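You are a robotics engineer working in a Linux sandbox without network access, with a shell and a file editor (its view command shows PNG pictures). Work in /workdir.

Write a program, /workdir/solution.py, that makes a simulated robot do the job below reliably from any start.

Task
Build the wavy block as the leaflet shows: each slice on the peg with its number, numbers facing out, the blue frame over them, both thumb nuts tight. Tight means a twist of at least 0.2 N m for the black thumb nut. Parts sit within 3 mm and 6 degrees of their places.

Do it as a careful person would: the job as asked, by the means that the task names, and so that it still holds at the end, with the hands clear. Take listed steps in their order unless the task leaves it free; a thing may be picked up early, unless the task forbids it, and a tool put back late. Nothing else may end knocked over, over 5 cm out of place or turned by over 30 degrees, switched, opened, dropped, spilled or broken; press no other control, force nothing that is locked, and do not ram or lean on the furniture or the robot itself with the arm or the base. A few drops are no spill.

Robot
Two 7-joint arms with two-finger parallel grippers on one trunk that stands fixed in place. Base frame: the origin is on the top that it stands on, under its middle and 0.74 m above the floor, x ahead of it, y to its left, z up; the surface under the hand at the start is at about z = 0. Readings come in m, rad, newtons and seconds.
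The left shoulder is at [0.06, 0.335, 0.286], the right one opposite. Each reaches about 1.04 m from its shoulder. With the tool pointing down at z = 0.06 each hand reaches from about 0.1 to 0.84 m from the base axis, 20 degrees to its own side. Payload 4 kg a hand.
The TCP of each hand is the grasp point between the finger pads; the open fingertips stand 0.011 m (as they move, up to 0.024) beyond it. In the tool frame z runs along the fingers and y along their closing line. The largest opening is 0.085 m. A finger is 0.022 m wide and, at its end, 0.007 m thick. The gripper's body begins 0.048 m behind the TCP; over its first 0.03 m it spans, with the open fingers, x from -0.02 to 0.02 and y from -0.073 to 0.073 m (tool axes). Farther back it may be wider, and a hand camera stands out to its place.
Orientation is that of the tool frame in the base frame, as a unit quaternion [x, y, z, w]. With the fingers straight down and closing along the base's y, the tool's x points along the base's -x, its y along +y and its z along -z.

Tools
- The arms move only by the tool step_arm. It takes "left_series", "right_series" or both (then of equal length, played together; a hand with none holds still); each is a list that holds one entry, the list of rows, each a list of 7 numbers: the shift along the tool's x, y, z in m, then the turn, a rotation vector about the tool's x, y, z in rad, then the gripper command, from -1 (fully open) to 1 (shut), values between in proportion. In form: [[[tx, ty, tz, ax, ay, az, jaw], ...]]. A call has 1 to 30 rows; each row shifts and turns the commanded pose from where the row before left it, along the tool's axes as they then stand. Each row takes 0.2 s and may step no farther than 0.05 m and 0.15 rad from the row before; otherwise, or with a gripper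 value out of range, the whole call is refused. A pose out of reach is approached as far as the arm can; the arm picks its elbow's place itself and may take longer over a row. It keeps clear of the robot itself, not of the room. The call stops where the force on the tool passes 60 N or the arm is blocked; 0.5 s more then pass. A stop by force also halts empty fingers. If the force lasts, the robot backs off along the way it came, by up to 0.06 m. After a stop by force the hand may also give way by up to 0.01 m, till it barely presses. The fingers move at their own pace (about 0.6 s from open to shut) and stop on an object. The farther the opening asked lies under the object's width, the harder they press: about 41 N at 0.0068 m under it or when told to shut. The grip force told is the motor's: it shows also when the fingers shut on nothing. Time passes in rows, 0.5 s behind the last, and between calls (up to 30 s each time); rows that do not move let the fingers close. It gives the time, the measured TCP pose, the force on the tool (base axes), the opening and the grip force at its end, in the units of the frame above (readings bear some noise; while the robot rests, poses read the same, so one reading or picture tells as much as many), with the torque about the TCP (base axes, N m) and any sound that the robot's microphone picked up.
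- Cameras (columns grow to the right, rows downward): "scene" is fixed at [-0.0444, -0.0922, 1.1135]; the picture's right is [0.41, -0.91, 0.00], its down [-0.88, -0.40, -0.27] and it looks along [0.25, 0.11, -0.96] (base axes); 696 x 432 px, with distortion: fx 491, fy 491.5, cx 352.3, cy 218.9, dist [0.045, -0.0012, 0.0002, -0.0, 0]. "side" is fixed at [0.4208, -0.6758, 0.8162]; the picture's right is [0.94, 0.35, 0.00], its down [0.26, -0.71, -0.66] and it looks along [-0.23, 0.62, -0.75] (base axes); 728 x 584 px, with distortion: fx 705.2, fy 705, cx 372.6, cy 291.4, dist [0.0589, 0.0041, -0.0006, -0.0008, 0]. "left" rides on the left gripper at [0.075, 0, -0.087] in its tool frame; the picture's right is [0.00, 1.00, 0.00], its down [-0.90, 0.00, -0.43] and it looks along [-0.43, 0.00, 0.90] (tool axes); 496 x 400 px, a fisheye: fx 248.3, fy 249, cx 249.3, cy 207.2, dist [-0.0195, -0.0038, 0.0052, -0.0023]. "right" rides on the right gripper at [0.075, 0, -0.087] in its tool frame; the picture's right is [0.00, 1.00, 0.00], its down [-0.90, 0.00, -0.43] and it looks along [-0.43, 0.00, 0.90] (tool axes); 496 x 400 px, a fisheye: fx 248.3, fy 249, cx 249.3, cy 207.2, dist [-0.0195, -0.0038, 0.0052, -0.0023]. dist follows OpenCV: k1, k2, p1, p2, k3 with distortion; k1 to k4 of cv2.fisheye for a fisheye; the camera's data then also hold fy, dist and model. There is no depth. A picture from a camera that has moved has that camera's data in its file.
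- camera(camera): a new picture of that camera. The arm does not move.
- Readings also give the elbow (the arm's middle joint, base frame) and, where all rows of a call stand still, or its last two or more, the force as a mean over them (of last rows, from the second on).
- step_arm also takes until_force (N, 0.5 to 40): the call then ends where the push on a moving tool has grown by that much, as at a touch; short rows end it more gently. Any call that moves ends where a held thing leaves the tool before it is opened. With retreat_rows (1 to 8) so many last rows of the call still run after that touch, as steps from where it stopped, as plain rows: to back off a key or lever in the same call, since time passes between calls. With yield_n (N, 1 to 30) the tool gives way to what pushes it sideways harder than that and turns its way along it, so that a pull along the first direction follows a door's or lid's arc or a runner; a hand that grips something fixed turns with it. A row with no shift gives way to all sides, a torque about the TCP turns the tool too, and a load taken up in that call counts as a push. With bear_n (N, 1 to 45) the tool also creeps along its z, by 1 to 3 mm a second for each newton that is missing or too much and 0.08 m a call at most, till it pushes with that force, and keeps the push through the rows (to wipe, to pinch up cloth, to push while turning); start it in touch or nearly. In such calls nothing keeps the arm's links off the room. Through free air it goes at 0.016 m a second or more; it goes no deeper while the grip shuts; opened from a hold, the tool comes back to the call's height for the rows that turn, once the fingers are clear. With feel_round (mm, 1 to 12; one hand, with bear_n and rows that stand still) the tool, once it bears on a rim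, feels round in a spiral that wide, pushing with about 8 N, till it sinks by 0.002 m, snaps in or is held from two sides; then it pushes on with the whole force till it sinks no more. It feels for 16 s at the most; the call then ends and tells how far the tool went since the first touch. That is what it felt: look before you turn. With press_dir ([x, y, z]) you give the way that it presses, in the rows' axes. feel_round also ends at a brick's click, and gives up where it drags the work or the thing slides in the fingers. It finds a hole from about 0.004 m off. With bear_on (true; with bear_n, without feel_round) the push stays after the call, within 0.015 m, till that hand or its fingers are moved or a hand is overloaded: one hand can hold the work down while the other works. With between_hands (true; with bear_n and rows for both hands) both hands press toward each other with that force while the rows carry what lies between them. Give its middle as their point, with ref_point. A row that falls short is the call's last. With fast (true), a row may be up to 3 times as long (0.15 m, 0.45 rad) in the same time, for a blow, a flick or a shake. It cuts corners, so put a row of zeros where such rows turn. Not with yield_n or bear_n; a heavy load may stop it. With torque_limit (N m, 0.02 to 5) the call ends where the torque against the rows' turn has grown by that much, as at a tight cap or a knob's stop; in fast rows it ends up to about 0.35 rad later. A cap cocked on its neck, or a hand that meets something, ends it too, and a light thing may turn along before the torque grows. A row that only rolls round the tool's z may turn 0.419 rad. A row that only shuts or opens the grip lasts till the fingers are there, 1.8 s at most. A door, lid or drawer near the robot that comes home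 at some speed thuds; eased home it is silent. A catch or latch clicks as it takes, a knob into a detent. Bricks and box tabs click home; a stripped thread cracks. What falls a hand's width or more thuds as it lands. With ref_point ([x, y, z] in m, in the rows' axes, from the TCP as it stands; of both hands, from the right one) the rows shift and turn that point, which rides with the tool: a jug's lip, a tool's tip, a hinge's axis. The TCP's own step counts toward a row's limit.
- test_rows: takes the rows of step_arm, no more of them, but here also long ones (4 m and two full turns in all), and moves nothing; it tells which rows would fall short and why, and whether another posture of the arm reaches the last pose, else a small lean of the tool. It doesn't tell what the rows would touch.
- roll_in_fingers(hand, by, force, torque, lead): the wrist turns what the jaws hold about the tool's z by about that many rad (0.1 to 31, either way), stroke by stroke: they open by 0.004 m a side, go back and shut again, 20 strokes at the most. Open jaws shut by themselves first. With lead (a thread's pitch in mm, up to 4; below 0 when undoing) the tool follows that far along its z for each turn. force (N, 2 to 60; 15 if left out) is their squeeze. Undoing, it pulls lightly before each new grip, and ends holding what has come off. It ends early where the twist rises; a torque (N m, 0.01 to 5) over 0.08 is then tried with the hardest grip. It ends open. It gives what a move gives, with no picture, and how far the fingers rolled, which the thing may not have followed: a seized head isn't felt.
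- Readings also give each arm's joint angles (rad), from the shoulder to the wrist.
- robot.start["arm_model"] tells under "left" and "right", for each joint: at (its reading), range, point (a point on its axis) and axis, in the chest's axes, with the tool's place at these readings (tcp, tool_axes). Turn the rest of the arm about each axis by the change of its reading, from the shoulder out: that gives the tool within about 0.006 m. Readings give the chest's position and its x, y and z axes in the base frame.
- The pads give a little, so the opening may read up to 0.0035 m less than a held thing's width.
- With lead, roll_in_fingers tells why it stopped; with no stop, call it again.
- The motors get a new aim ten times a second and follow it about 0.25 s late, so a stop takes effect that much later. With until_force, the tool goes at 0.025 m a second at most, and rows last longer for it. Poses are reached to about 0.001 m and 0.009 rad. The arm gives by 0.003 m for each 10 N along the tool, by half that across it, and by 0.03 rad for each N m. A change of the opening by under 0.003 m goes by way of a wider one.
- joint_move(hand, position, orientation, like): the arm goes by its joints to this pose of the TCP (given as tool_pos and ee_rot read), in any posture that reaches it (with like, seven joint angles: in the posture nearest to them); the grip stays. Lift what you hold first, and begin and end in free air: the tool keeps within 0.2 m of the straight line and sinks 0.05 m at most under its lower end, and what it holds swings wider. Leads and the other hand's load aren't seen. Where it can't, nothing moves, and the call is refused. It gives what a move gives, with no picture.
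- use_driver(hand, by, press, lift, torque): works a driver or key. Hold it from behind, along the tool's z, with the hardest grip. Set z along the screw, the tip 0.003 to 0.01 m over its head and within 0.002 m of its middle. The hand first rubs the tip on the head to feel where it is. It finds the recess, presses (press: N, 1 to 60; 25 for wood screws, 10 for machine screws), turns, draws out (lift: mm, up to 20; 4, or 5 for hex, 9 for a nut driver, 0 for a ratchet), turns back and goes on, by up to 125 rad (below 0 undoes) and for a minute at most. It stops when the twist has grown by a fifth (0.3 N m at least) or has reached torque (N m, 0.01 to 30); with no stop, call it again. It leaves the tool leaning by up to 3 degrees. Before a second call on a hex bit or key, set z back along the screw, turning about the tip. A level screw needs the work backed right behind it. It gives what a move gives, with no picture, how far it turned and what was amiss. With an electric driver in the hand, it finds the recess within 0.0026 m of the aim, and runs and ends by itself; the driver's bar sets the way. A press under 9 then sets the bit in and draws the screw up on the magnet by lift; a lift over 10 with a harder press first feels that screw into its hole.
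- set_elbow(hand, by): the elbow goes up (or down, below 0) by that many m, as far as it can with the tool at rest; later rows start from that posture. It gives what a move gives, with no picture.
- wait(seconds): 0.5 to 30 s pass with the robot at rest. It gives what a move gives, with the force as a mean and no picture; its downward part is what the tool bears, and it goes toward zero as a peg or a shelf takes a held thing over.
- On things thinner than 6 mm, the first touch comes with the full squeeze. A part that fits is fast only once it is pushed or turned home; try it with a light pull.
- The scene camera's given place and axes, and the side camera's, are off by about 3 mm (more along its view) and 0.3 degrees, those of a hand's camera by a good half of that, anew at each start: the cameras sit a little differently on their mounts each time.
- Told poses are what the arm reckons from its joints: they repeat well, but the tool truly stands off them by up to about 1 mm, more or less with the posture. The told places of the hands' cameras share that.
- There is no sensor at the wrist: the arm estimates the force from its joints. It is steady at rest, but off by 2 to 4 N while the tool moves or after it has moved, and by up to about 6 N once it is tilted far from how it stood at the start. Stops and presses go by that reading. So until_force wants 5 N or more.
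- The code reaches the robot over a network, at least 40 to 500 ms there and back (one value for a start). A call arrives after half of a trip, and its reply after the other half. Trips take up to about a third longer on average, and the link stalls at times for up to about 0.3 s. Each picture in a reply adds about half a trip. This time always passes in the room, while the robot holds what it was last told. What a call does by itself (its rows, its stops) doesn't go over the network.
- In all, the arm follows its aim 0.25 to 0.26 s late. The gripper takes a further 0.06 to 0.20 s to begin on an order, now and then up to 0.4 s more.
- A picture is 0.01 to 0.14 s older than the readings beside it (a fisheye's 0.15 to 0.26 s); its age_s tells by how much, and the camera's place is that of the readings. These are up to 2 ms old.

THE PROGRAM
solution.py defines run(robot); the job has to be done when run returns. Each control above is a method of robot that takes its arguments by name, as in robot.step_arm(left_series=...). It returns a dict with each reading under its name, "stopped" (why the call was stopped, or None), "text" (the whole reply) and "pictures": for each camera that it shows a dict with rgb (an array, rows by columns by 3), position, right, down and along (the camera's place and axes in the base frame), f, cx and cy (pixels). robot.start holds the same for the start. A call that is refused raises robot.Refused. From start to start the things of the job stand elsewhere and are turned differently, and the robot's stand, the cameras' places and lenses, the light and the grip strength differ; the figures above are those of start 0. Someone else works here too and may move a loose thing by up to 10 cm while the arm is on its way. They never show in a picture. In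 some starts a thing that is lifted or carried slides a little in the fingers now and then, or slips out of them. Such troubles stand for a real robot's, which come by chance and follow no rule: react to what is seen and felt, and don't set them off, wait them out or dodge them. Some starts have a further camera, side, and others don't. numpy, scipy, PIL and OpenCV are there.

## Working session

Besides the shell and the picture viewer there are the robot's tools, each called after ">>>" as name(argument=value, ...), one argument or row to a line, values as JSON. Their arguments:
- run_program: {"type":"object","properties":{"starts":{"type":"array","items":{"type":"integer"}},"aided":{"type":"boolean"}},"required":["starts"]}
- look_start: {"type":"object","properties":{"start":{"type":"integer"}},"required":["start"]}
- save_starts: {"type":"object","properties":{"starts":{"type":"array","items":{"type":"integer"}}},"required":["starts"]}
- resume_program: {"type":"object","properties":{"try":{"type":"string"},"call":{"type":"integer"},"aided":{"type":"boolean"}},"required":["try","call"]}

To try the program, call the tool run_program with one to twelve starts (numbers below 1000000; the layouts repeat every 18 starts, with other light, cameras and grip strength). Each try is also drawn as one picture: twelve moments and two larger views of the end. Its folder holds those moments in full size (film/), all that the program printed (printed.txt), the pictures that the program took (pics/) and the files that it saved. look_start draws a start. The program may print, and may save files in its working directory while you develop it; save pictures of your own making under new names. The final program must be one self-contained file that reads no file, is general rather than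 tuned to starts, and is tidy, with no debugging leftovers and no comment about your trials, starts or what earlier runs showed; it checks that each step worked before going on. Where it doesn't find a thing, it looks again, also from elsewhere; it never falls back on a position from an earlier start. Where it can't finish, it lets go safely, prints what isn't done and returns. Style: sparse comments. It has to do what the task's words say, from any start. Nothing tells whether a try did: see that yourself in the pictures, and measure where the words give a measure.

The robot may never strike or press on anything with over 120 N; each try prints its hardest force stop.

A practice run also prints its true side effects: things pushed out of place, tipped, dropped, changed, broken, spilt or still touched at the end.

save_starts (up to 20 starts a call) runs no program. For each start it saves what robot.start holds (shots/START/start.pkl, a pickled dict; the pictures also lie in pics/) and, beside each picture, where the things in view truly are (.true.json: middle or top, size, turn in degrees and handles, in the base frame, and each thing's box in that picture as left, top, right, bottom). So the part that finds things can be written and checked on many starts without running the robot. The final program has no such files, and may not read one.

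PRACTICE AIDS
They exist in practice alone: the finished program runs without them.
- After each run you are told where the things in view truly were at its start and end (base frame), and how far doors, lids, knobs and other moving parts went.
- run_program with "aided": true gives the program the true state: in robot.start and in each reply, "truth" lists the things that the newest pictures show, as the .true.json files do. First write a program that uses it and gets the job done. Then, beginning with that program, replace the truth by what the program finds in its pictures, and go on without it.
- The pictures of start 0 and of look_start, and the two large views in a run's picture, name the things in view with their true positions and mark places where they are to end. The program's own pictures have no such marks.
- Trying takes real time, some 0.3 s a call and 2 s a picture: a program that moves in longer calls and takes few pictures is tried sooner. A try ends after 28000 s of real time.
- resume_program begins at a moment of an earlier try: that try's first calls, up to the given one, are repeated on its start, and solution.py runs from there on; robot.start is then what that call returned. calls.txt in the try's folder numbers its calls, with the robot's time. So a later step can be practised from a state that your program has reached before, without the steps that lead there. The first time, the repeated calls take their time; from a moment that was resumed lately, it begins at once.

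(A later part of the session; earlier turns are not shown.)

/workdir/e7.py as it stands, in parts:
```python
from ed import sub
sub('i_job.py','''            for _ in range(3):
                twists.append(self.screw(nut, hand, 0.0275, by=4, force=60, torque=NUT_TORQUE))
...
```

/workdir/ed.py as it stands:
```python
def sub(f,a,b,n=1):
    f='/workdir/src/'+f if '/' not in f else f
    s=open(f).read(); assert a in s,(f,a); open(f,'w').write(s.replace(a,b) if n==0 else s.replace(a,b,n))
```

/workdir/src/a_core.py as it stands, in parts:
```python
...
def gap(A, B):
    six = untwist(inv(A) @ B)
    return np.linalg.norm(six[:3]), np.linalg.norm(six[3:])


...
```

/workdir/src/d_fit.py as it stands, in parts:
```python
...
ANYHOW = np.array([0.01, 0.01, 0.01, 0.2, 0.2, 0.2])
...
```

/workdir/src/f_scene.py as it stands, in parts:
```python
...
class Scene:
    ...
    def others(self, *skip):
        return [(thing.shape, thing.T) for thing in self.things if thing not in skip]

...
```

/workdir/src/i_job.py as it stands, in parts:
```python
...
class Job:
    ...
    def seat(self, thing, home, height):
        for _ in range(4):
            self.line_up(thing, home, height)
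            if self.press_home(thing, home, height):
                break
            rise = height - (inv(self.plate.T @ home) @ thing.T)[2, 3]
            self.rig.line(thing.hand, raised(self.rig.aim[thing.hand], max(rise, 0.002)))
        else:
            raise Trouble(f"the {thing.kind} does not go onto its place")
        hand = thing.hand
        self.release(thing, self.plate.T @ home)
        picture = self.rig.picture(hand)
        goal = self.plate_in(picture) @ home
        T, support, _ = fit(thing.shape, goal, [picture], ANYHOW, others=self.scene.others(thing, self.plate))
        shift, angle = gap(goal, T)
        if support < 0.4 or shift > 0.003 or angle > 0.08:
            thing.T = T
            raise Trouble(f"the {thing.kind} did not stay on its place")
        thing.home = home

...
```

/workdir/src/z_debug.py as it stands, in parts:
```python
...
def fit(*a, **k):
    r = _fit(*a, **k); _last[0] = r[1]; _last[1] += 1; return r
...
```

```bash
cd /workdir && cat ed.py && python3 - <<'E'
from ed import sub
sub('i_job.py','''        T, support, _ = fit(thing.shape, goal, [picture], ANYHOW, others=self.scene.others(thing, self.plate))
        shift, angle = gap(goal, T)
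''','''        others = self.scene.others(thing, self.plate)
        fits = [fit(thing.shape, goal, [picture], ANYHOW, reaches, others) for reaches in ((5, 3, 2, 1.5), (2, 1.5))]
        T, support, _ = max(fits, key=lambda result: result[1])
        shift, angle = gap(goal, T)
''')
E
cat src/a_core.py src/b_arm.py src/c_shapes.py
```

```text
def sub(f,a,b,n=1):
    f='/workdir/src/'+f if '/' not in f else f
    s=open(f).read(); assert a in s,(f,a); open(f,'w').write(s.replace(a,b) if n==0 else s.replace(a,b,n))
import collections
import functools
import itertools
import re

import cv2
import numpy as np
from scipy import ndimage
from scipy.optimize import linear_sum_assignment
from scipy.spatial.transform import Rotation

HANDS = ("left", "right")
X, Y, Z = np.eye(3)
MM = 1e-3


def other_hand(hand):
    return HANDS[hand == "left"]


# ---------------------------------------------------------------- rigid motions

def turn(vector):
    return Rotation.from_rotvec(vector).as_matrix()


def pose(position=(0, 0, 0), axes=None):
    T = np.eye(4)
    T[:3, 3] = position
    if axes is not None:
        T[:3, :3] = axes
    return T


def twist(six):
    return pose(six[:3], turn(six[3:]))


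def untwist(T):
    return np.r_[T[:3, 3], Rotation.from_matrix(T[:3, :3]).as_rotvec()]


def inv(T):
    return pose(-T[:3, :3].T @ T[:3, 3], T[:3, :3].T)


def apply(T, points):
    return np.asarray(points, float) @ T[:3, :3].T + T[:3, 3]


def flat(x, y, yaw, z=0.0):
    return pose((x, y, z), turn(Z * yaw))


def yaw_of(T):
    return float(np.arctan2(T[1, 0], T[0, 0]))


def raised(T, height):
    return pose(Z * height) @ T


def gap(A, B):
    six = untwist(inv(A) @ B)
    return np.linalg.norm(six[:3]), np.linalg.norm(six[3:])


def level(T):
    return abs(T[2, 2]) > 0.95


def upright(T):
    return T[2, 2] > 0.995


def within(points, bounds):
    return ((points[..., :2] > bounds[0]) & (points[..., :2] < bounds[1])).all(-1)


def wrap(angle):
    return (angle + np.pi) % (2 * np.pi) - np.pi


def unit(v):
    return v / (np.linalg.norm(v, axis=-1, keepdims=True) + 1e-12)


def tool_down(position, yaw):
    """The tool pointing down, with its x (the camera's side) toward yaw."""
    return pose(position, turn(Z * yaw) @ np.diag([1.0, -1.0, -1.0]))


HALF_TURN = flat(0, 0, np.pi)


# ---------------------------------------------------------------- cameras

class View:
    def __init__(self, picture):
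        self.rgb = np.ascontiguousarray(picture["rgb"], np.uint8)
        self.height, self.width = self.rgb.shape[:2]
        axes = np.c_[picture["right"], picture["down"], picture["along"]]
        self.told = pose(picture["position"], Rotation.from_matrix(axes).as_matrix())
        self.T = self.told
        self.focal = np.array([picture["f"], picture.get("fy", picture["f"])], float)
        self.centre = np.array([picture["cx"], picture["cy"]], float)
        self.dist = np.r_[np.ravel(picture.get("dist", [])), np.zeros(5)][:5]
        self.fisheye = picture.get("model") == "fisheye"

    @property
    def eye(self):
        return self.T[:3, 3]

    def bend(self, angle):
        k, a2 = self.dist, angle * angle
        return angle * (1 + a2 * (k[0] + a2 * (k[1] + a2 * (k[2] + a2 * k[3]))))

    def lens(self, c):
        if self.fisheye:
            r = np.hypot(c[..., 0], c[..., 1]) + 1e-12
            angle = np.minimum(np.arctan2(r, c[..., 2]), 1.45)
            xy = c[..., :2] * (self.bend(angle) / r)[..., None]
        else:
            k1, k2, p1, p2, k3 = self.dist
            x, y = np.moveaxis(np.clip(c[..., :2] / np.maximum(c[..., 2:], 1e-3), -2, 2), -1, 0)
            r2 = x * x + y * y
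            scale = 1 + r2 * (k1 + r2 * (k2 + r2 * k3))
            xy = np.stack([x * scale + 2 * p1 * x * y + p2 * (r2 + 2 * x * x),
                           y * scale + p1 * (r2 + 2 * y * y) + 2 * p2 * x * y], -1)
        return xy * self.focal + self.centre

    def project(self, points):
        return self.lens((np.asarray(points, float) - self.eye) @ self.T[:3, :3])

    def rays(self, pixels):
        pixels = np.asarray(pixels, float)
        xy = (pixels - self.centre) / self.focal
        if self.fisheye:
            r = np.linalg.norm(xy, axis=-1, keepdims=True) + 1e-12
            angle = r.copy()
            for _ in range(6):
                angle = np.minimum(angle + r - self.bend(angle), 1.45)
            c = np.concatenate([xy / r * np.sin(angle), np.cos(angle)], -1)
        else:
            c = np.concatenate([xy, np.ones_like(xy[..., :1])], -1)
            for _ in range(8):
                c[..., :2] += (pixels - self.lens(c)) / self.focal
        return unit(c) @ self.T[:3, :3].T

    def on_level(self, pixels, height):
        d = self.rays(pixels)
        return self.eye + d * ((height - self.eye[2]) / np.minimum(d[..., 2:], -1e-3))
# ---------------------------------------------------------------- arms

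CAMERA_IN_TOOL = pose((0.075, 0, -0.0876), Rotation.from_matrix(
    np.c_[[0, 1, 0], [-0.903, 0, -0.4296], [-0.4296, 0, 0.903]]).as_matrix())
WIDEST = 0.085


def finger_reach(opening):
    """How far the fingertips stand beyond the TCP."""
    return np.sqrt(0.0571 ** 2 - (opening / 2 - 0.0049) ** 2) - 0.032


def hand_balls(opening):
    """The hand as rows of x, y, z, radius in the tool frame."""
    tip, half = finger_reach(opening), opening / 2
    balls = [(0, 0, -0.068, 0.021), (0, 0, -0.112, 0.044), (0, 0, -0.165, 0.042), (0, 0, -0.215, 0.04),
             (0, 0, -0.262, 0.042), (0.081, 0, -0.099, 0.025), (0.055, 0, -0.16, 0.024)]
    for s in (-1, 1):
        for x in (-0.0075, 0, 0.0075):
            balls += [(x, s * (half + 0.0037), tip - 0.004, 0.004), (x, s * (half + 0.0045), tip - 0.011, 0.0045)]
        for x in (-0.005, 0.005):
            balls += [(x, s * (half + 0.007), tip - 0.021, 0.007), (x, s * (half + 0.009), tip - 0.032, 0.009)]
        balls += [(0, s * (half + 0.014), tip - 0.047, 0.016), (0, s * (0.6 * half + 0.029), -0.066, 0.02),
                  (0, s * 0.025, -0.069, 0.021), (0, s * 0.045, -0.092, 0.024), (0.052, s * 0.03, -0.16, 0.022),
                  (0, s * 0.015, -0.31, 0.047)]
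    return np.array(balls)


def spin(axis, angles):
    K = np.cross(np.eye(3), axis)
    angles = np.asarray(angles)[..., None, None]
    return np.eye(3) + np.sin(angles) * K + (1 - np.cos(angles)) * (K @ K)


class Arm:
    def __init__(self, model, chest):
        points, axes = np.array(model["point"], float), unit(np.array(model["axis"], float))
        tool = pose(model["tcp"], np.array(model["tool_axes"]).T)
        for i, angle in enumerate(model["at"]):
            back = pose(points[i]) @ pose(axes=turn(-axes[i] * angle)) @ pose(-points[i])
            points[i + 1:], axes[i + 1:] = apply(back, points[i + 1:]), axes[i + 1:] @ back[:3, :3].T
            tool = back @ tool
        self.points, self.axes = points + chest, np.round(axes)
        self.signs = self.axes.sum(1)
        self.tool = pose(tool[:3, 3] + chest, np.round(tool[:3, :3]))
        self.range = np.array(model["range"], float)
        self.shoulder = self.points[1]
        self.upper = self.points[3, 2] - self.points[1, 2]
        self.fore = self.points[5, 2] - self.points[3, 2]
        self.wrist = self.tool[2, 3] - self.points[5, 2]

    def forward(self, q):
        """Tool poses and the places of the joints for rows of joint angles."""
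        q = np.atleast_2d(q)
        R, t = np.tile(np.eye(3), (len(q), 1, 1)), np.zeros((len(q), 3))
        joints = []
        for i, point in enumerate(self.points):
            joints.append(R @ point + t)
            R = R @ spin(self.axes[i], q[:, i])
            t = joints[-1] - R @ point
        T = np.tile(np.eye(4), (len(q), 1, 1))
        T[:, :3, :3], T[:, :3, 3] = R @ self.tool[:3, :3], R @ self.tool[:3, 3] + t
        return T, np.stack(joints, 1)

    def inverse(self, T, swivel=0.0, flip=False):
        """Elbow-up joint angles for rows of tool poses, and how far each is inside the arm's limits."""
        T = np.reshape(T, (-1, 4, 4))
        wrist = T[:, :3, 3] - T[:, :3, 2] * self.wrist
        aim, q = wrist - self.shoulder, np.zeros((len(T), 7))
        q[:, 2] = swivel * self.signs[2]
        for _ in range(4):
            bend = ((aim ** 2).sum(1) - self.upper ** 2 - self.fore ** 2) / (2 * self.upper * self.fore)
            q[:, 3] = np.arccos(np.clip(bend, -1, 1))
            out = self.fore * np.sin(q[:, 3])
            vx, vy, vz = out * np.cos(q[:, 2]), out * np.sin(q[:, 2]), self.upper + self.fore * np.cos(q[:, 3])
            slope = np.arccos(np.clip(aim[:, 2] / np.hypot(vx, vz), -1, 1))
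            q[:, 1] = slope - np.arctan2(vx, vz)
            q[:, 0] = wrap(np.arctan2(aim[:, 1], aim[:, 0]) - np.arctan2(vy, np.hypot(vx, vz) * np.sin(slope)))
            reached, joints = self.forward(q * self.signs)
            miss = wrist - joints[:, 5]
            aim = aim + miss
        W = self.tool[:3, :3] @ reached[:, :3, :3].transpose(0, 2, 1) @ T[:, :3, :3] @ self.tool[:3, :3].T
        side = np.where(flip, -1.0, 1.0)
        q[:, 5] = side * np.arccos(np.clip(W[:, 2, 2], -1, 1))
        q[:, 4] = np.arctan2(side * W[:, 1, 2], side * W[:, 0, 2])
        q[:, 6] = np.arctan2(side * W[:, 2, 1], -side * W[:, 2, 0])
        q = q * self.signs
        return q, np.where(np.linalg.norm(miss, axis=1) < 0.001, self.slack(q), -1.0)

    def slack(self, q):
        room = np.minimum(q - self.range[:, 0], self.range[:, 1] - q)
        return np.minimum(room.min(-1), q[..., 3] - 0.3)

    def balls(self, q, opening, load=None):
        """Centres and radii of balls that cover the forearm, the hand and its load; the upper arm's come first."""
        T, joints = self.forward(q)
        part = np.linspace(0, 1, 8)[:, None]
        upper = joints[:, 1:2] * (1 - part) + joints[:, 3:4] * part
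        fore = joints[:, 3:4] * (1 - part[1:]) + joints[:, 5:6] * part[1:]
        hand = hand_balls(opening) if load is None else np.r_[hand_balls(opening), load]
        centres = hand[:, :3] @ T[:, :3, :3].transpose(0, 2, 1) + T[:, None, :3, 3]
        return np.concatenate([upper, fore, centres], 1), np.r_[np.full(8, 0.058), np.full(7, 0.05), hand[:, 3]]


UPPER_BALLS, ARM_BALLS = 8, 15


# ---------------------------------------------------------------- distances

def box_distance(points, T, boxes):
    local = (points - T[:3, 3]) @ T[:3, :3]
    out = np.abs(local[..., None, :] - boxes.mean(1)) - (boxes[:, 1] - boxes[:, 0]) / 2
    return (np.linalg.norm(np.maximum(out, 0), axis=-1) + np.minimum(out.max(-1), 0)).min(-1)


def rod_distance(points, a, b, radius):
    way = np.subtract(b, a)
    part = np.clip((points - a) @ way / (way @ way), 0, 1)
    return np.linalg.norm(points - a - part[..., None] * way, axis=-1) - radius


def ball_distance(points, centres, radii):
    squares = (points ** 2).sum(-1)[..., None] - 2 * points @ np.swapaxes(centres, -1, -2)
    return (np.sqrt(np.maximum(squares + (centres ** 2).sum(-1)[..., None, :], 0)) - radii).min(-1)


MAST_FOOT = np.array([[(-0.115, -0.03, 0.06), (0.078, 0.03, 0.108)]])
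ROBOT_RODS = [((0, 0, -0.01), (0, 0, 0.03), 0.05), ((0, 0, 0.1), (-0.15, 0, 1.0), 0.022),
              ((0.06, 0.33, 0), (0.06, 0.33, 0.286), 0.05), ((0.06, -0.33, 0), (0.06, -0.33, 0.286), 0.05)]


def stand_distance(points):
    return np.min([box_distance(points, np.eye(4), MAST_FOOT)] + [rod_distance(points, *rod) for rod in ROBOT_RODS], axis=0)
# ---------------------------------------------------------------- the parts, in mm in their own frames

PITCH, STUD, STUD_TOP, PEG_TOP, FOOT, PLATE_TOP = 18.6, 114.1, 30.0, 8.4, 8.0, 11.5
FRAME_HEIGHT, NUT_HEIGHT, NUT_RADIUS, NUT_HOLE, NUT_BOSS, BOSS_RADIUS = 13.6, 15.0, 12.8, 3.3, 5.0, 7.0
# Height of each slice's top at its left edge, middle and right edge: on the numbered end, then on the far end.
SLICE_TOPS = {1: ((50.2, 45.5, 41.7), (47.0, 43.1, 40.9)), 2: ((41.5, 40.4, 41.9), (41.0, 41.7, 44.8)),
              3: ((42.2, 46.6, 52.0), (45.0, 50.3, 57.0)), 4: ((52.5, 58.0, 62.0), (57.8, 64.2, 68.3)),
              5: ((62.2, 63.6, 62.5), (68.4, 69.7, 68.1)), 6: ((62.3, 59.2, 55.1), (67.9, 63.6, 58.1)),
              7: ((54.8, 51.2, 49.4), (57.6, 52.6, 48.9)), 8: ((49.3, 50.0, 53.3), (48.6, 47.6, 49.7))}


class Shape:
    """Points along a part's edges, with the faces that meet there, and the boxes that make up its bulk."""

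    def __init__(self, colour, margin, anchor):
        """The search for it steps by the margin and starts from the anchor, a point that shows its colour."""
        self.colour, self.margin, self.anchor = colour, margin * MM, np.array(anchor) * MM
        self.rows, self.boxes = [], []

    def curve(self, points, face_a, face_b, weight=1.0, polarity=0, outer=True):
        points = np.asarray(points, float)
        count = len(points) - 1
        faces = [np.broadcast_to(unit(np.asarray(f, float)), (count, 3)) for f in (face_a, face_b)]
        self.rows.append(np.c_[(points[1:] + points[:-1]) / 2 * MM, unit(np.diff(points, axis=0)), *faces,
                               np.tile([weight, polarity, outer], (count, 1))])

    def line(self, a, b, face_a, face_b, count, **how):
        self.curve(np.linspace(a, b, count + 3)[1:-1], face_a, face_b, **how)

    def ring(self, centre, radius, face, outward=1, count=20, **how):
        angle = np.linspace(0, 2 * np.pi, count + 1)
        spokes = np.c_[np.cos(angle), np.sin(angle), 0 * angle]
        side = unit(spokes[1:] + spokes[:-1])
        self.curve(centre + radius / np.cos(np.pi / count) * spokes, face if face is not None else side,
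                   outward * side, **how)

    def outline(self, low, high, z, face, counts, outward=1, sides=range(4), **how):
        corners = [(low[0], low[1], z), (high[0], low[1], z), (high[0], high[1], z), (low[0], high[1], z)]
        for i in sides:
            side = outward * (-Y, X, Y, -X)[i]
            self.line(corners[i], corners[(i + 1) % 4], side if face is None else face, side, counts[i % 2], **how)

    def solid(self, low, high):
        self.boxes.append((np.array(low) * MM, np.array(high) * MM))

    def done(self, hull=None, skin=None):
        """The hull's few boxes cover the part roughly, the skin's closely."""
        rows = np.concatenate(self.rows)
        self.points, self.along, self.face_a, self.face_b = (rows[:, i:i + 3] for i in (0, 3, 6, 9))
        self.weight, self.polarity, outer = rows[:, 12], rows[:, 13], np.flatnonzero(rows[:, 14])
        self.outer = outer[np.unique(np.linspace(0, len(outer) - 1, 56).astype(int))]
        self.boxes = np.array(self.boxes)
        self.hull = self.boxes if hull is None else np.array(hull) * MM
        self.skin = self.hull if skin is None else np.array(skin) * MM
        self.low, self.high = self.hull[:, 0].min(0), self.hull[:, 1].max(0)
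        self.middle, self.radius = (self.low + self.high) / 2, np.linalg.norm(self.high - self.low) / 2
        balls = []
        for low, high in self.hull:
            cell = (high - low) / np.ceil((high - low) / 0.0185)
            centres = itertools.product(*(np.arange(a + c / 2, b, c) for a, b, c in zip(low, high, cell)))
            balls += [(*centre, 0.42 * np.linalg.norm(cell)) for centre in centres]
        self.balls = np.array(balls)
        return self


def plate_shape():
    """Origin in the middle of the top, x toward peg 8, the labels on the side of -y."""
    s = Shape("dark", 11, (0, -20, 0))
    s.outline((-155.1, -60.1), (155.1, 60.1), 0, Z, (40, 16), weight=0.5)
    s.outline((-155.1, -60.1), (155.1, 60.1), -10.6, None, (30, 12), weight=0.25)
    s.solid((-155, -60, -PLATE_TOP), (155, 60, 0))
    for x in (np.arange(8) - 3.5) * PITCH:
        for sides, weight in (((0, 2), 1.0), ((1, 3), 0.5)):
            s.outline((x - 7.45, -56.55), (x + 7.45, -41.5), 0.8, Z, (4, 3), sides=sides, weight=weight,
                      polarity=1, outer=False)
        s.outline((x - 3.5, 1.4), (x + 3.5, 14.6), PEG_TOP, Z, (2, 4), weight=0.4, outer=False)
        s.solid((x - 3.5, 1.4, 0), (x + 3.5, 14.6, PEG_TOP))
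    for x in (-STUD, STUD):
        s.ring((x, 0, 7.75), 8.9, Z, outer=False)
        s.solid((x - 3, -3, 0), (x + 3, 3, STUD_TOP))
        s.solid((x - 6.3, -6.3, 0), (x + 6.3, 6.3, 7.7))
    return s.done()


def labels_shape():
    s = Shape("pale", 4, (0, -49, 0))
    s.outline((-73, -57), (73, -41), 0.8, Z, (8, 2))
    s.solid((-73, -57, 0), (73, -41, 1))
    return s.done()


def frame_shape():
    s = Shape("blue", 4, (0, 32, 7))
    for z, face, weight in ((FRAME_HEIGHT, Z, 1.0), (0.3, -Z, 0.5)):
        s.outline((-85.1, -37.8), (85.1, 37.8), z, face, (30, 0), sides=(0, 2), weight=weight)
        s.outline((-75.6, -27.2), (75.6, 27.2), z, face, (26, 10), outward=-1, weight=weight)
        for k in (-1, 1):
            s.line((k * 130, -16, z), (k * 130, 16, z), face, k * X, 8, weight=weight)
            s.ring((k * STUD, 0, z), 3.6, face, outward=-1, count=12, weight=float(z > 1), outer=False)
            for j in (-1, 1):
                s.line((k * 85.1, j * 16, z), (k * 85.1, j * 37.8, z), face, k * X, 5, weight=weight)
                s.line((k * 85.1, j * 16, z), (k * 130, j * 16, z), face, j * Y, 8, weight=weight)
    for k in (-1, 1):
        for a, b in (((-85.1, k * 27.2), (85.1, k * 37.8)), ((k * 75.6, -37.8), (k * 85.1, 37.8)),
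                     ((k * 84, -16), (k * 130, 16))):
            s.solid((*np.minimum(a, b), 0.3), (*np.maximum(a, b), FRAME_HEIGHT))
    return s.done()


def nut_shape():
    s = Shape("dull", 3, (0, 0, 10))
    s.ring((0, 0, NUT_HEIGHT), NUT_RADIUS - 0.2, Z, count=36)
    s.ring((0, 0, NUT_HEIGHT), NUT_HOLE, Z, outward=-1, count=12, outer=False)
    s.ring((0, 0, NUT_BOSS), NUT_RADIUS - 0.2, -Z, count=36, weight=0.5)
    s.ring((0, 0, 0), BOSS_RADIUS, -Z, outer=False)
    s.ring((0, 0, 0), NUT_HOLE - 0.3, -Z, outward=-1, count=12, outer=False)
    s.solid((-5, -5, 0), (5, 5, NUT_BOSS))
    for a, b in ((11.4, 4.7), (8.7, 8.7), (4.7, 11.4)):
        s.solid((-a, -b, NUT_BOSS), (a, b, NUT_HEIGHT))
    return s.done([((-12.5, -12.5, 0), (12.5, 12.5, NUT_HEIGHT))])


def slice_shape(number):
    """Origin in the middle of the bottom, x toward the next slice, the number on the side of -y."""
    s = Shape("pale", 4, (0, 0, 25))
    x = np.linspace(-9, 9, 8)
    curves = [np.polyfit([-9, 0, 9], heights, 2) for heights in SLICE_TOPS[number]]
    tops = {-1: np.polyval(curves[0], x), 1: np.polyval(curves[1], x)}
    rise = (tops[1] - tops[-1]) / 52
    for j in (-1, 1):
        slope = np.diff(tops[j]) / np.diff(x)
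        s.curve(np.c_[x, np.full(8, j * 26), tops[j]], np.c_[-slope, -rise[1:], np.ones(7)], j * Y)
        for k, end in ((-1, 0), (1, -1)):
            s.line((k * 9, j * 26, FOOT), (k * 9, j * 26, tops[j][end]), k * X, j * Y, 12)
            s.line((k * 9, j * 34.1, 0), (k * 9, j * 34.1, FOOT), k * X, j * Y, 2)
            for z, face in ((FOOT - 0.3, Z), (0, -Z)):
                s.line((k * 9, j * 26, z), (k * 9, j * 34.1, z), face, k * X, 2)
        for z, face in ((FOOT - 0.3, Z), (0, -Z)):
            s.line((-9, j * 34.1, z), (9, j * 34.1, z), face, j * Y, 5)
    for k, end in ((-1, 0), (1, -1)):
        slope = np.diff(tops[-1] + tops[1])[end] / np.diff(x)[end] / 2
        s.line((k * 9, -26, tops[-1][end]), (k * 9, 26, tops[1][end]), (-slope, -rise[end], 1), k * X, 14)
        s.line((k * 9, -26, 0), (k * 9, 26, 0), -Z, k * X, 16)
    feet = (-9, -34.1, 0), (9, 34.1, FOOT - 0.3)
    s.solid(*feet)
    for a, b in ((0, 2), (2, 5), (5, 7)):
        s.solid((x[a], -26, 0), (x[b], 26, min(tops[-1][a:b + 1].min(), tops[1][a:b + 1].min())))

    def top(x, y):
        return np.c_[x, y, np.polyval(curves[0], x) * (26 - y) / 52 + np.polyval(curves[1], x) * (26 + y) / 52] * MM

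    x = np.linspace(-6.5, 6.5, 9)
    s.red_line = top(x, 15.1 * np.sin(2 * np.pi * (x + (number - 4.5) * PITCH) / 56.1 + 0.6))
    s.roof = top(*np.array(list(itertools.product((-5, 0, 5), np.linspace(-22, 22, 9)))).T)
    columns = [((a, b, 0), (a + 3, b + 13, top(a + np.array([0, 0, 3, 3]), b + np.array([0, 13, 0, 13]))[:, 2].max() / MM))
               for a, b in itertools.product(range(-9, 9, 3), range(-26, 26, 13))]
    return s.done([feet, ((-9, -26, 0), (9, 26, np.max(SLICE_TOPS[number])))], [feet, *columns])


def leaflet_shape():
    """Origin in the middle of the board's lower edge, y up along its face."""
    s = Shape("pale", 12, (0, 20, 0))
    s.outline((-210, 0), (210, 297), 0, Z, (24, 20), sides=(0, 1, 3))
    s.solid((-210, 0, -4), (210, 297, 0))
    return s.done()


PLATE, LABELS, FRAME, NUT, LEAFLET = plate_shape(), labels_shape(), frame_shape(), nut_shape(), leaflet_shape()
SLICES = {number: slice_shape(number) for number in SLICE_TOPS}
LEAFLET_LEAN = pose((0, 0, 0.002), turn(X * 1.09))
```

```bash
cd /workdir && cat src/e_find.py src/f_scene.py src/f_tumbled.py
```

```text
# ---------------------------------------------------------------- finding a part in a picture

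class Search:
    """Compares the outline that a shape would have with the area of its colour in one picture."""

    def __init__(self, picture, colour, others):
        self.picture, self.others = picture, others
        self.area = picture.open_area(others)
        self.layers = np.dstack([picture.colours[colour] * self.area, self.area])

    def scores(self, shape, T, margin, alike=True):
        """For rows of poses: how well the colour fills the outline and ends there, and the share of it in view."""
        points, a, b = (rows[shape.outer] for rows in (shape.points, shape.face_a, shape.face_b))
        step = margin * (a + b) * np.resize([0.5, 1.3, 0.9], len(points))[:, None]
        R, place = T[:, :3, :3], T[:, None, :3, 3]
        eyes = (self.picture.eye - place) @ R
        if alike:
            eyes = eyes.mean(0, keepdims=True)
        rim = (((eyes - points) * a).sum(-1) > 0) != (((eyes - points) * b).sum(-1) > 0)
        if alike:
            rim &= ~behind_boxes(eyes[0, 0], points + 0.2 * step, shape.boxes, 0.0, beyond=True)
        inner, outer = (self.picture.sample(self.layers, (points + k * step) @ R.swapaxes(1, 2) + place) for k in (-1, 1))
        both = rim * inner[..., 1] * outer[..., 1]
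        filled = inner[..., 0].sum(1) / (0.8 * inner[..., 1].sum(1) + 0.2 * len(points))
        ends = (both * (inner[..., 0] - outer[..., 0])).sum(1) / (0.7 * both.sum(1) + 0.3 * rim.sum(1) + 1e-6)
        return (filled + ends) / 2, inner[..., 1].mean(1)

    def seeds(self, height, spacing, radius, bounds):
        rows, columns = np.nonzero(self.layers[::2, ::2, 0] > 0.5)
        points = self.picture.on_level(2 * np.c_[columns, rows], height)[:, :2]
        points = np.unique(np.round(points[within(points, bounds)] / spacing), axis=0)
        points = np.c_[points * spacing, np.full(len(points), height)]
        around = self.picture.sample(self.layers, points[:, None] + radius * spin(Z, np.arange(12) * np.pi / 6) @ X)
        return points[(around[..., 1] - around[..., 0]).sum(1) > 2.5]

    def guesses(self, shape, rest, yaws, bounds):
        """Rough poses, with their scores, of the shape resting in the given way."""
        anchor = apply(rest, shape.anchor)
        seeds = self.seeds(anchor[2], 1.5 * shape.margin, shape.radius + 0.01, bounds)
        turns = np.array([flat(0, 0, yaw) @ pose(-anchor) @ rest for yaw in yaws])
        T = np.tile(turns, (len(seeds), 1, 1))
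        T[:, :3, 3] += np.repeat(seeds, len(turns), axis=0)
        parts = [self.scores(shape, T[i:i + 2000], shape.margin, False)[0] for i in range(0, len(T), 2000)]
        return T, np.concatenate([*parts, []])

    def score(self, shape, T):
        margin = np.clip(1.5 * self.picture.pixel_size(T[:3, 3]), 0.0015, shape.margin)
        return [value[0] for value in self.scores(shape, T[None], margin)]

    def bare(self, shape, T):
        """The share of bare table where the shape would stand."""
        points = apply(T, shape.balls[:, :3])
        seen = self.picture.sample(self.area, points)
        return (self.picture.sample(self.picture.colours["table"], points) * seen).sum() / (seen.sum() + 1)

    def stands_free(self, shape, T, ground):
        """The share of the ground's colour in a band round the shape's outline."""
        outside = self.picture.cover(np.ones_like(self.area), apply(T, box_rim(shape.hull)))
        away = cv2.distanceTransform(outside, cv2.DIST_L2, 3)
        band = (away > 1.5) & (away < 2.5 + 0.008 / self.picture.pixel_size(T[:3, 3]))
        seen = band & (self.area > 0)
        return ground[seen].sum() / (0.8 * seen.sum() + 0.2 * band.sum() + 1e-6)


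def polish(shape, T, searches, play):
    """Shifts and turns the shape, each way in proportion to the play, until its outline fits the pictures best."""
    finest = np.clip(1.5 * min(s.picture.pixel_size(T[:3, 3]) for s in searches), 0.0015, shape.margin)
    middle, centre, random = apply(T, shape.middle), np.zeros(6), np.random.default_rng(0)
    spread = 1.3 * shape.margin * np.repeat([1, 1.3 / shape.radius], 3) * play

    def moved(moves):
        tries = np.tile(np.eye(4), (len(moves), 1, 1))
        tries[:, :3, :3] = turn(moves[:, 3:])
        tries[:, :3, 3] = middle + moves[:, :3] - tries[:, :3, :3] @ middle
        return tries @ T

    for width in np.linspace(shape.margin, finest, 3 + np.count_nonzero(play)):
        moves = centre + spread * random.normal(size=(100, 6))
        tries = moved(moves)
        best = moves[np.argsort(sum(s.scores(shape, tries, width)[0] for s in searches))[-10:]]
        centre, spread = best.mean(0), 0.35 * spread + 0.8 * best.std(0)
    return moved(centre[None])[0]


def patch(picture, image, T, half, step):
    """The picture as it lies on the square of the given size round the origin of T's xy plane."""
    line = np.arange(-half, half + step / 2, step)
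    uv = picture.project(apply(T, line[:, None, None] * X + line[:, None] * Y)).astype(np.float32)
    return line, cv2.remap(image, uv[..., 0], uv[..., 1], cv2.INTER_LINEAR, borderMode=cv2.BORDER_REPLICATE)


def find_hole(picture, T, reach):
    """Where the nut's hole lies in the plane of its top, as a shift from T, and how clearly it shows."""
    shade = np.log(picture.rgb.astype(np.float32).mean(2) + 5)
    line, image = patch(picture, shade, T @ pose(Z * NUT_HEIGHT * MM), max(reach) + 0.006, 0.0002)
    radius = 0.2 * np.hypot(*np.mgrid[-30:31, -30:31])
    hole, top = radius < NUT_HOLE - 0.2, (radius > NUT_HOLE + 0.4) & (radius < 6)
    contrast = cv2.filter2D(image, -1, (top / top.sum() - hole / hole.sum()).astype(np.float32))
    contrast[(np.abs(line)[:, None] > reach[0]) | (np.abs(line) > reach[1])] = -1
    i, j = np.unravel_index(contrast.argmax(), contrast.shape)
    return np.array([line[i], line[j], 0]), contrast[i, j]


def boss_shows(picture, T):
    """Whether the face of the nut that is turned up has the bright ring that belongs underneath."""
    line, image = patch(picture, np.log(picture.rgb.astype(np.float32).mean(2) + 5),
                        pose(apply(T, NUT.middle) + Z * NUT.middle[2]), 0.012, 0.0004)
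    radius = np.hypot(line[:, None], line) / MM
    ring, disc = np.abs(radius - 5.3) < 1.2, np.abs(radius - 10) < 1.2
    return np.median(image[ring]) - np.median(image[disc]) > 0.25


def red_line_match(picture, shape, T):
    uv = picture.project(apply(T, np.r_[shape.red_line, shape.roof])).astype(np.float32)
    red = cv2.remap(picture.colours["red"], uv[None, :, 0], uv[None, :, 1], cv2.INTER_LINEAR)[0]
    return ramp(red[:len(shape.red_line)].mean() - np.median(red[len(shape.red_line):]), 0, 0.3)
# ---------------------------------------------------------------- what stands where

def steps(count, span=2 * np.pi):
    return np.arange(count) * span / count


WANTED = {"plate": 1, "leaflet": 1, "frame": 1, "nut": 2, "slice": 8}
FIXED = ("plate", "leaflet")
# For each kind: the shapes to look for, each with the way that it stands and the turns to try.
SOUGHT = {"plate": [(PLATE, pose(Z * PLATE_TOP * MM), steps(18, np.pi))],
          "leaflet": [(LEAFLET, LEAFLET_LEAN, -np.pi / 2 + 0.08 * np.arange(-8, 9))],
          "frame": [(FRAME, np.eye(4), steps(72))],
          "slice": [(SLICES[number], np.eye(4), steps(12, np.pi)) for number in (2, 7, 5)],
          "nut": [(NUT, np.eye(4), [0])]}

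CELL, CELLS, CLUTTER_HEIGHT = 0.02, 160, 0.075
GRID = np.dstack([*np.indices((CELLS, CELLS)) - CELLS // 2, np.zeros((CELLS, CELLS))]) * CELL


def cell(points):
    return tuple(np.moveaxis(np.clip(np.round(points[..., :2] / CELL).astype(int) + CELLS // 2, 0, CELLS - 1), -1, 0))


def on_table(picture, area):
    """Points of the table's plane, not too far off, that show in an area of the picture."""
    rows, columns = np.nonzero(area[::4, ::4])
    points = picture.on_level(4 * np.c_[columns, rows], 0)
    return points[np.linalg.norm(points - picture.eye, axis=1) < 2.5 * picture.eye[2], :2]


class Thing:
    def __init__(self, kind, shape, T):
        self.kind, self.shape, self.T = kind, shape, T
        self.blur = np.inf
        self.hand = self.grip = self.hold = self.home = self.number = None
        self.votes = np.zeros((len(SLICES), 2))

    @property
    def middle(self):
        return apply(self.T, self.shape.middle)

    @property
    def loose(self):
        return self.kind not in FIXED and self.hand is None and self.home is None

    @property
    def astray(self):
        return self.loose and not (upright(self.T) and self.T[2, 3] < 0.004)


class Scene:
    def __init__(self):
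        self.things = []
        self.table = np.array([(0.0, -0.3), (0.4, 0.3)])
        self.seen, self.bare = np.zeros((2, CELLS, CELLS), bool)
        self.clutter = np.ones((CELLS, CELLS))
        self.fallen, self.last_seen, self.vacated = [], None, []

    def of(self, kind):
        return [thing for thing in self.things if thing.kind == kind]

    def others(self, *skip):
        return [(thing.shape, thing.T) for thing in self.things if thing not in skip]

    def missing(self):
        return [kind for kind, count in WANTED.items() if len(self.of(kind)) < count]

    def review(self, picture, focus=None):
        """Follows the known things in a new picture and drops those that are gone."""
        self.measure_table(picture)
        for thing in sorted(self.things, key=lambda t: np.linalg.norm(t.middle - picture.eye)):
            if thing.hand is None and thing.home is None:
                self.follow(thing, picture, thing is focus)

    def see(self, picture, focus=None):
        self.review(picture, focus)
        for kind in SOUGHT:
            if kind not in FIXED or len(self.of(kind)) < WANTED[kind]:
                self.discover(kind, picture)
        self.number_slices()

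    def measure_table(self, picture):
        green = (picture.colours["table"] > 0.5) & (picture.rgb[..., 1] > 50) & (picture.past_robot > 0)
        points = on_table(picture, cv2.erode(green.astype(np.uint8), np.ones((7, 7))))
        if len(points) > 200:
            low, high = np.percentile(points, [0.1, 99.9], axis=0)
            self.table = np.array([np.minimum(low, self.table[0]), np.maximum(high, self.table[1])])
            self.bare[cell(points)] = self.seen[cell(on_table(picture, picture.past_robot))] = True
        covered = self.seen & ~self.bare & within(GRID, self.table)
        for thing in self.things:
            covered[covered] = box_distance(GRID[covered], thing.T, thing.shape.hull) > 1.5 * CELL
        patches = ndimage.binary_dilation(ndimage.binary_opening(covered, np.ones((4, 4))), iterations=2, mask=covered)
        self.clutter = CELL * (ndimage.distance_transform_edt(~patches) - 1)

    def clutter_distance(self, points):
        """How far the points are from wide patches of the table on which something unknown stands."""
        index = points[..., :2].reshape(-1, 2).T / CELL + CELLS // 2
        beside = ndimage.map_coordinates(self.clutter, index, order=1, mode="nearest").reshape(points.shape[:-1])
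        return np.maximum(beside, points[..., 2] - CLUTTER_HEIGHT)

    def examine(self, thing, search):
        """The best pose near the known one, with its support; for a slice also a score for each number and direction."""
        picture, choices = search.picture, np.full(thing.votes.shape, -1.0)
        shapes = {0: thing.shape} if thing.kind != "slice" else {n - 1: SLICES[n] for n in self.open_numbers()}
        results = {}
        for i, shape in shapes.items():
            rough = polish(shape, thing.T, [search], (1, 1, 0, 0, 0, shape is not NUT))
            for flipped in range(2 if thing.kind in ("slice", "plate") else 1):
                T, edges, _ = fit(shape, rough @ HALF_TURN if flipped else rough, [picture], spread_for(shape, rough),
                                  (4, 2.5, 1.5), search.others)
                outline = search.score(shape, T)[0]
                choices[i, flipped] = edges + 0.5 * outline
                if thing.kind == "slice":
                    choices[i, flipped] += 0.5 * red_line_match(picture, shape, T)
                    T = T @ HALF_TURN if flipped else T
                results[i, flipped] = shape, T, edges, outline
        return *results[np.unravel_index(choices.argmax(), choices.shape)], choices - choices.max()

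    def update(self, thing, picture, shape, T, share, choices):
        blur = picture.pixel_size(T[:3, 3]) / share
        if choices is not None:
            thing.votes += choices * min((0.0015 / blur) ** 2, 4)
        if blur < 1.3 * thing.blur or gap(thing.T, T)[0] > 0.004 + 3 * blur:
            thing.shape, thing.T, thing.blur = shape, T, blur

    def follow(self, thing, picture, focus):
        search = Search(picture, thing.shape.colour, self.others(thing))
        outline, share = search.score(thing.shape, thing.T)
        blur = picture.pixel_size(thing.T[:3, 3]) / max(share, 0.01)
        if focus:
            thing.blur, share = np.inf, max(share, 0.5)
        elif thing.astray or share < 0.5 or outline > 0.7 and blur > 1.3 * thing.blur:
            return
        elif thing.kind in FIXED and blur > 0.9 * thing.blur:
            return
        shape, choices = thing.shape, None
        T, edges, _ = fit(shape, thing.T, [picture], spread_for(shape, thing.T), (4, 2.5, 1.5), search.others)
        outline = 1.0 if thing.astray else search.score(shape, T)[0]
        if not thing.astray and (edges < 0.7 or thing.kind == "slice" and self.doubt(thing) > 0):
            closer = self.examine(thing, search)
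            if closer[2] > edges - 0.1:
                shape, T, edges, outline, choices = closer
        if focus and shape is NUT and upright(T):
            edges += 0.1 * (find_hole(picture, T, (0.002, 0.002))[1] > 0.3)
            T = upside_down(T) if boss_shows(picture, T) else T
        if edges > least_support(thing.kind) and outline > 0.3 or edges > 0.6:
            self.update(thing, picture, shape, T, share, choices)
        elif thing.loose and (blur < 0.6 * thing.blur and share > 0.8 or focus
                              or share > 0.6 and shape is not NUT and search.bare(thing.shape, thing.T) > 0.6):
            self.forget(thing)
            self.vacated.append(thing)

    def forget(self, thing):
        self.things.remove(thing)
        self.last_seen = thing.middle

    def discover(self, kind, picture):
        """Adds the things of a kind that stand on the table; what was taken for a nut may turn out to be part of one."""
        unsure = [t for t in self.of("nut") if kind != "nut" and t.loose and t.blur > 0.001]
        search = Search(picture, SOUGHT[kind][0][0].colour, self.others(*unsure))
        guesses = []
        for shape, rest, yaws in SOUGHT[kind]:
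            T, scores = search.guesses(shape, rest, yaws, self.table + [[0.01], [-0.01]])
            guesses += [(scores[i], shape, T[i]) for i in np.argsort(-scores)[:600] if scores[i] > 0.55]
        tried = []
        for _, shape, T in sorted(guesses, key=lambda guess: -guess[0]):
            thing = Thing(kind, shape, T)
            if len(tried) > 16 or kind in FIXED and len(self.of(kind)) == WANTED[kind]:
                break
            if any(np.linalg.norm(thing.middle - place) < 5 * shape.margin for place in tried):
                continue
            if search.scores(shape, T[None], shape.margin)[0][0] < 0.5:
                continue
            tried.append(thing.middle)
            shape, thing.T, edges, outline, choices = self.examine(thing, search)
            share, free = search.score(shape, thing.T)[1], search.stands_free(shape, thing.T, picture.colours["table"])
            plain = share > 0.4 if kind in FIXED else share > 0.52 and free > 0.72
            plain &= edges > least_support(kind) + 0.1 and outline > 0.55
            if plain and self.has_room(thing, unsure) and not self.phantom(thing, picture):
                self.update(thing, picture, shape, thing.T, share, choices)
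                self.things.append(thing)
                self.things = [t for t in self.things if t not in unsure or box_distance(t.middle, thing.T, shape.hull) > 0.01]
                search = Search(picture, shape.colour, self.others(*unsure))

    def phantom(self, thing, picture):
        """Whether a thing seen from afar stands where closer looks have found none."""
        alike = [t for t in self.vacated if t.kind == thing.kind and np.linalg.norm(t.middle - thing.middle) < 0.02]
        return len(alike) > 1 and picture.pixel_size(thing.middle) > 0.0012

    def has_room(self, thing, skip=()):
        points = apply(thing.T, thing.shape.balls[:, :3])
        low = points[points[:, 2] < 0.07]
        if ((low[:, :2] < self.table[0]) | (low[:, :2] > self.table[1] + 0.02)).any() or stand_distance(points).min() < 0:
            return False
        return all(box_distance(points, T, shape.boxes).min() > 0 for shape, T in self.others(thing, *skip))

    # Which slice is which

    def open_numbers(self):
        return [n for n in SLICES if not any(t.number == n and not t.loose for t in self.of("slice"))] or list(SLICES)

    def doubt(self, thing):
        """Above zero while a slice's number or direction is not yet certain."""
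        votes = np.sort(thing.votes[np.array(self.open_numbers()) - 1], axis=None)
        return 0.6 - (votes[-1] - votes[-2])

    def number_slices(self):
        slices, numbers = [t for t in self.of("slice") if t.loose], np.array(self.open_numbers())
        if not slices:
            return
        cost = np.array([t.votes.max() - t.votes.max(1)[numbers - 1] + 30 * t.blur for t in slices])
        for thing in slices:
            thing.number = None
        for i, j in zip(*linear_sum_assignment(cost)):
            thing = slices[i]
            thing.number, thing.shape = int(numbers[j]), SLICES[numbers[j]]
            if thing.votes[thing.number - 1].argmax():
                thing.T, thing.votes = thing.T @ HALF_TURN, thing.votes[:, ::-1].copy()


def spread_for(shape, T):
    return ON_TABLE * (1, 1, 1, 1, 1, 0.001 if shape is NUT and level(T) else 1)


def least_support(kind):
    return 0.25 if kind == "nut" else 0.48


def upside_down(T):
    return T @ pose(Z * NUT_HEIGHT * MM, turn(Y * np.pi))
# ---------------------------------------------------------------- things that have fallen

# For each kind: its colour, the kinds that could be taken for it or hide it, and its ways to rest, as turns in degrees.
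FALLEN = {"slice": ("wood", ("slice", "leaflet"), [(0, 0, 0), (0, 90, 0), (100, 0, 0), (180, 0, 0)]),
          "frame": ("blue", ("slice", "leaflet"), [(0, 0, 0), (0, 8, 0), (20, 0, 0), (45, 0, 0)]),
          "nut": ("other", ("slice", "leaflet", "plate", "nut"), [(0, 0, 0), (0, 180, 0), (0, 90, 0), (0, 42, 0)])}
TUMBLE = np.array([1.3, 1.3, 2, 1, 1, 1])
LEVELS = np.array([0, PLATE_TOP, PLATE_TOP + FOOT + FRAME_HEIGHT]) * MM


def resting(shape, axes):
    """The shape turned to the given axes and standing on the table at the origin."""
    return pose(-Z * (shape.points @ axes[2]).min(), axes)


class Hunt:
    """Finds a thing of one kind and one of the given shapes, however it lies and whatever it lies on."""

    def __init__(self, scene, kind, shapes):
        self.scene, self.kind, self.shapes = scene, kind, shapes
        self.colour, self.masked, turns = FALLEN[kind]
        self.rests = turn(np.radians(turns))

    def search(self, picture):
        masks = [(t.shape, t.T) for t in self.scene.things if t.kind in self.masked]
        return Search(picture, self.colour, masks + [(LABELS, self.scene.of("plate")[0].T)])

    def guesses(self, search, bounds):
        """Scores, shapes and rough poses, the best first."""
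        found = []
        for shape, axes in itertools.product(self.shapes, self.rests):
            yaws = steps(1 if shape is NUT and level(pose(axes=axes)) else 48 if shape is FRAME else 24)
            T, scores = search.guesses(shape, resting(shape, axes), yaws, bounds)
            found += [(scores[i], shape, T[i]) for i in np.argsort(-scores)[:150] if scores[i] > 0.5]
        return sorted(found, key=lambda guess: -guess[0])

    def nuts_on_plate(self, picture, bounds):
        """A nut's colour does not stand out from the plate and what is on it, but its hole does."""
        found, others = [], self.scene.others()
        grid = itertools.product(np.arange(-10, 11) * 0.015, np.arange(-3.5, 4) * 0.015, LEVELS[1:] - LEVELS[1])
        roofs = [apply(t.T, t.shape.roof[::2]) for t in self.scene.of("slice") if t.home is not None]
        for T in map(pose, np.concatenate([apply(self.scene.of("plate")[0].T, list(grid)), *roofs])):
            hole = apply(T, [Z * NUT_HEIGHT * MM])
            if within(hole, bounds) and picture.pixel_size(hole) < 0.0013 and picture.shows(hole, others):
                shift, contrast = find_hole(picture, T, (0.008, 0.008))
                T = T @ pose(shift)
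                disc = picture.sample(picture.colours["dull"], apply(T, 0.01 * (Z + spin(Z, steps(12)) @ X)))
                if contrast > 0.3 and disc.mean() > 0.85 and self.scene.has_room(Thing("nut", NUT, T)):
                    found.append(upside_down(T) if boss_shows(picture, T) else T)
        return found

    def clues(self, picture):
        """Places worth a closer look, with their merits."""
        search, others, bounds = self.search(picture), self.scene.others(), self.scene.table
        ground, tried, found = 1 - picture.colours[self.colour], [], []
        for _, shape, T in self.guesses(search, bounds):
            place = apply(T, shape.middle)
            if len(tried) < 12 and all(np.linalg.norm(place - other) > 0.025 for other in tried):
                if search.stands_free(shape, T, ground) > 0.6:
                    tried.append(place)
                    T = polish(shape, T, [search], TUMBLE)
                    T, edges, _ = fit(shape, T, [picture], ANYHOW, (4, 2.5, 1.5), others)
                    outline, share = search.score(shape, T)
                    merit = (edges + outline + search.stands_free(shape, T, ground)) / 3
                    place = apply(T, shape.middle)
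                    if share > 0.4 and within(place, bounds) and self.scene.clutter[cell(place)] >= 0:
                        found.append((merit, place))
        for T in self.nuts_on_plate(picture, bounds) if self.kind == "nut" else []:
            T, edges, _ = fit(NUT, T, [picture], spread_for(NUT, T), (2, 1.5), others)
            found.append((0.25 + edges, apply(T, NUT.middle)))
        return [clue for clue in found if clue[0] > 0.6]

    def locate(self, pictures, place):
        """The thing that close pictures show near the place, if there is one."""
        searches, bounds = [self.search(p) for p in pictures], place[:2] + [[-0.04], [0.04]]
        rough = []
        for search in searches:
            starts = []
            for _, shape, T in self.guesses(search, bounds):
                if len(starts) < 5 and all(other is not shape or gap(T, known)[1] > 0.5 for other, known in starts):
                    starts.append((shape, T))
            rough += [(shape, polish(shape, T, searches, TUMBLE)) for shape, T in starts]
            rough += [(NUT, T) for T in self.nuts_on_plate(search.picture, bounds)] if self.kind == "nut" else []
        rough += [(shape, T @ HALF_TURN) for shape, T in rough if self.kind == "slice"]
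        best, found = 0.4, None
        for shape, T in rough:
            T, edges, merit = self.settle(shape, T, pictures)
            merit += 0.5 * np.mean([search.score(shape, T)[0] for search in searches])
            if self.kind == "slice":
                merit += 0.1 * max(red_line_match(picture, shape, T) for picture in pictures)
            thing = Thing(self.kind, shape, T)
            if merit > best and edges > (0.5 if shape is NUT else 0.6) and self.scene.has_room(thing):
                best, found = merit, thing
                found.blur = pictures[0].pixel_size(thing.middle)
        return found

    def settle(self, shape, T, pictures):
        """Fits the shape freely, and again as resting on a level, which is preferred: pose, support and merit."""
        others = self.scene.others()
        free, free_edges, _ = fit(shape, T, pictures, ANYHOW, others=others)
        up, middle = free[2, :3], apply(free, shape.middle)
        if shape is NUT:
            free = free @ flat(0, 0, np.arctan2(up[1], up[0]))
            up = free[2, :3]
        way = max((X, -X, Z, -Z), key=lambda way: way @ up)
        T = resting(shape, free[:3, :3] @ turn(np.cross(way, up) / np.sinc(np.arccos(min(way @ up, 1)) / np.pi)))
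        shift = middle - apply(T, shape.middle)
        T = pose((*shift[:2], LEVELS[np.abs(LEVELS - shift[2]).argmin()])) @ T
        if shape is NUT and level(T):
            T = flat(*middle[:2], 0, apply(T, NUT.middle)[2] - NUT.middle[2])
            T = upside_down(T) if np.mean([boss_shows(p, T) for p in pictures]) > 0.5 else T
        T, edges, _ = fit(shape, T, pictures, spread_for(shape, T), (3, 2, 1.5), others)
        doubt = 0.25 if shape is NUT else 0.1
        return (T, edges, edges) if edges > free_edges - doubt else (free, free_edges, free_edges - doubt)
```

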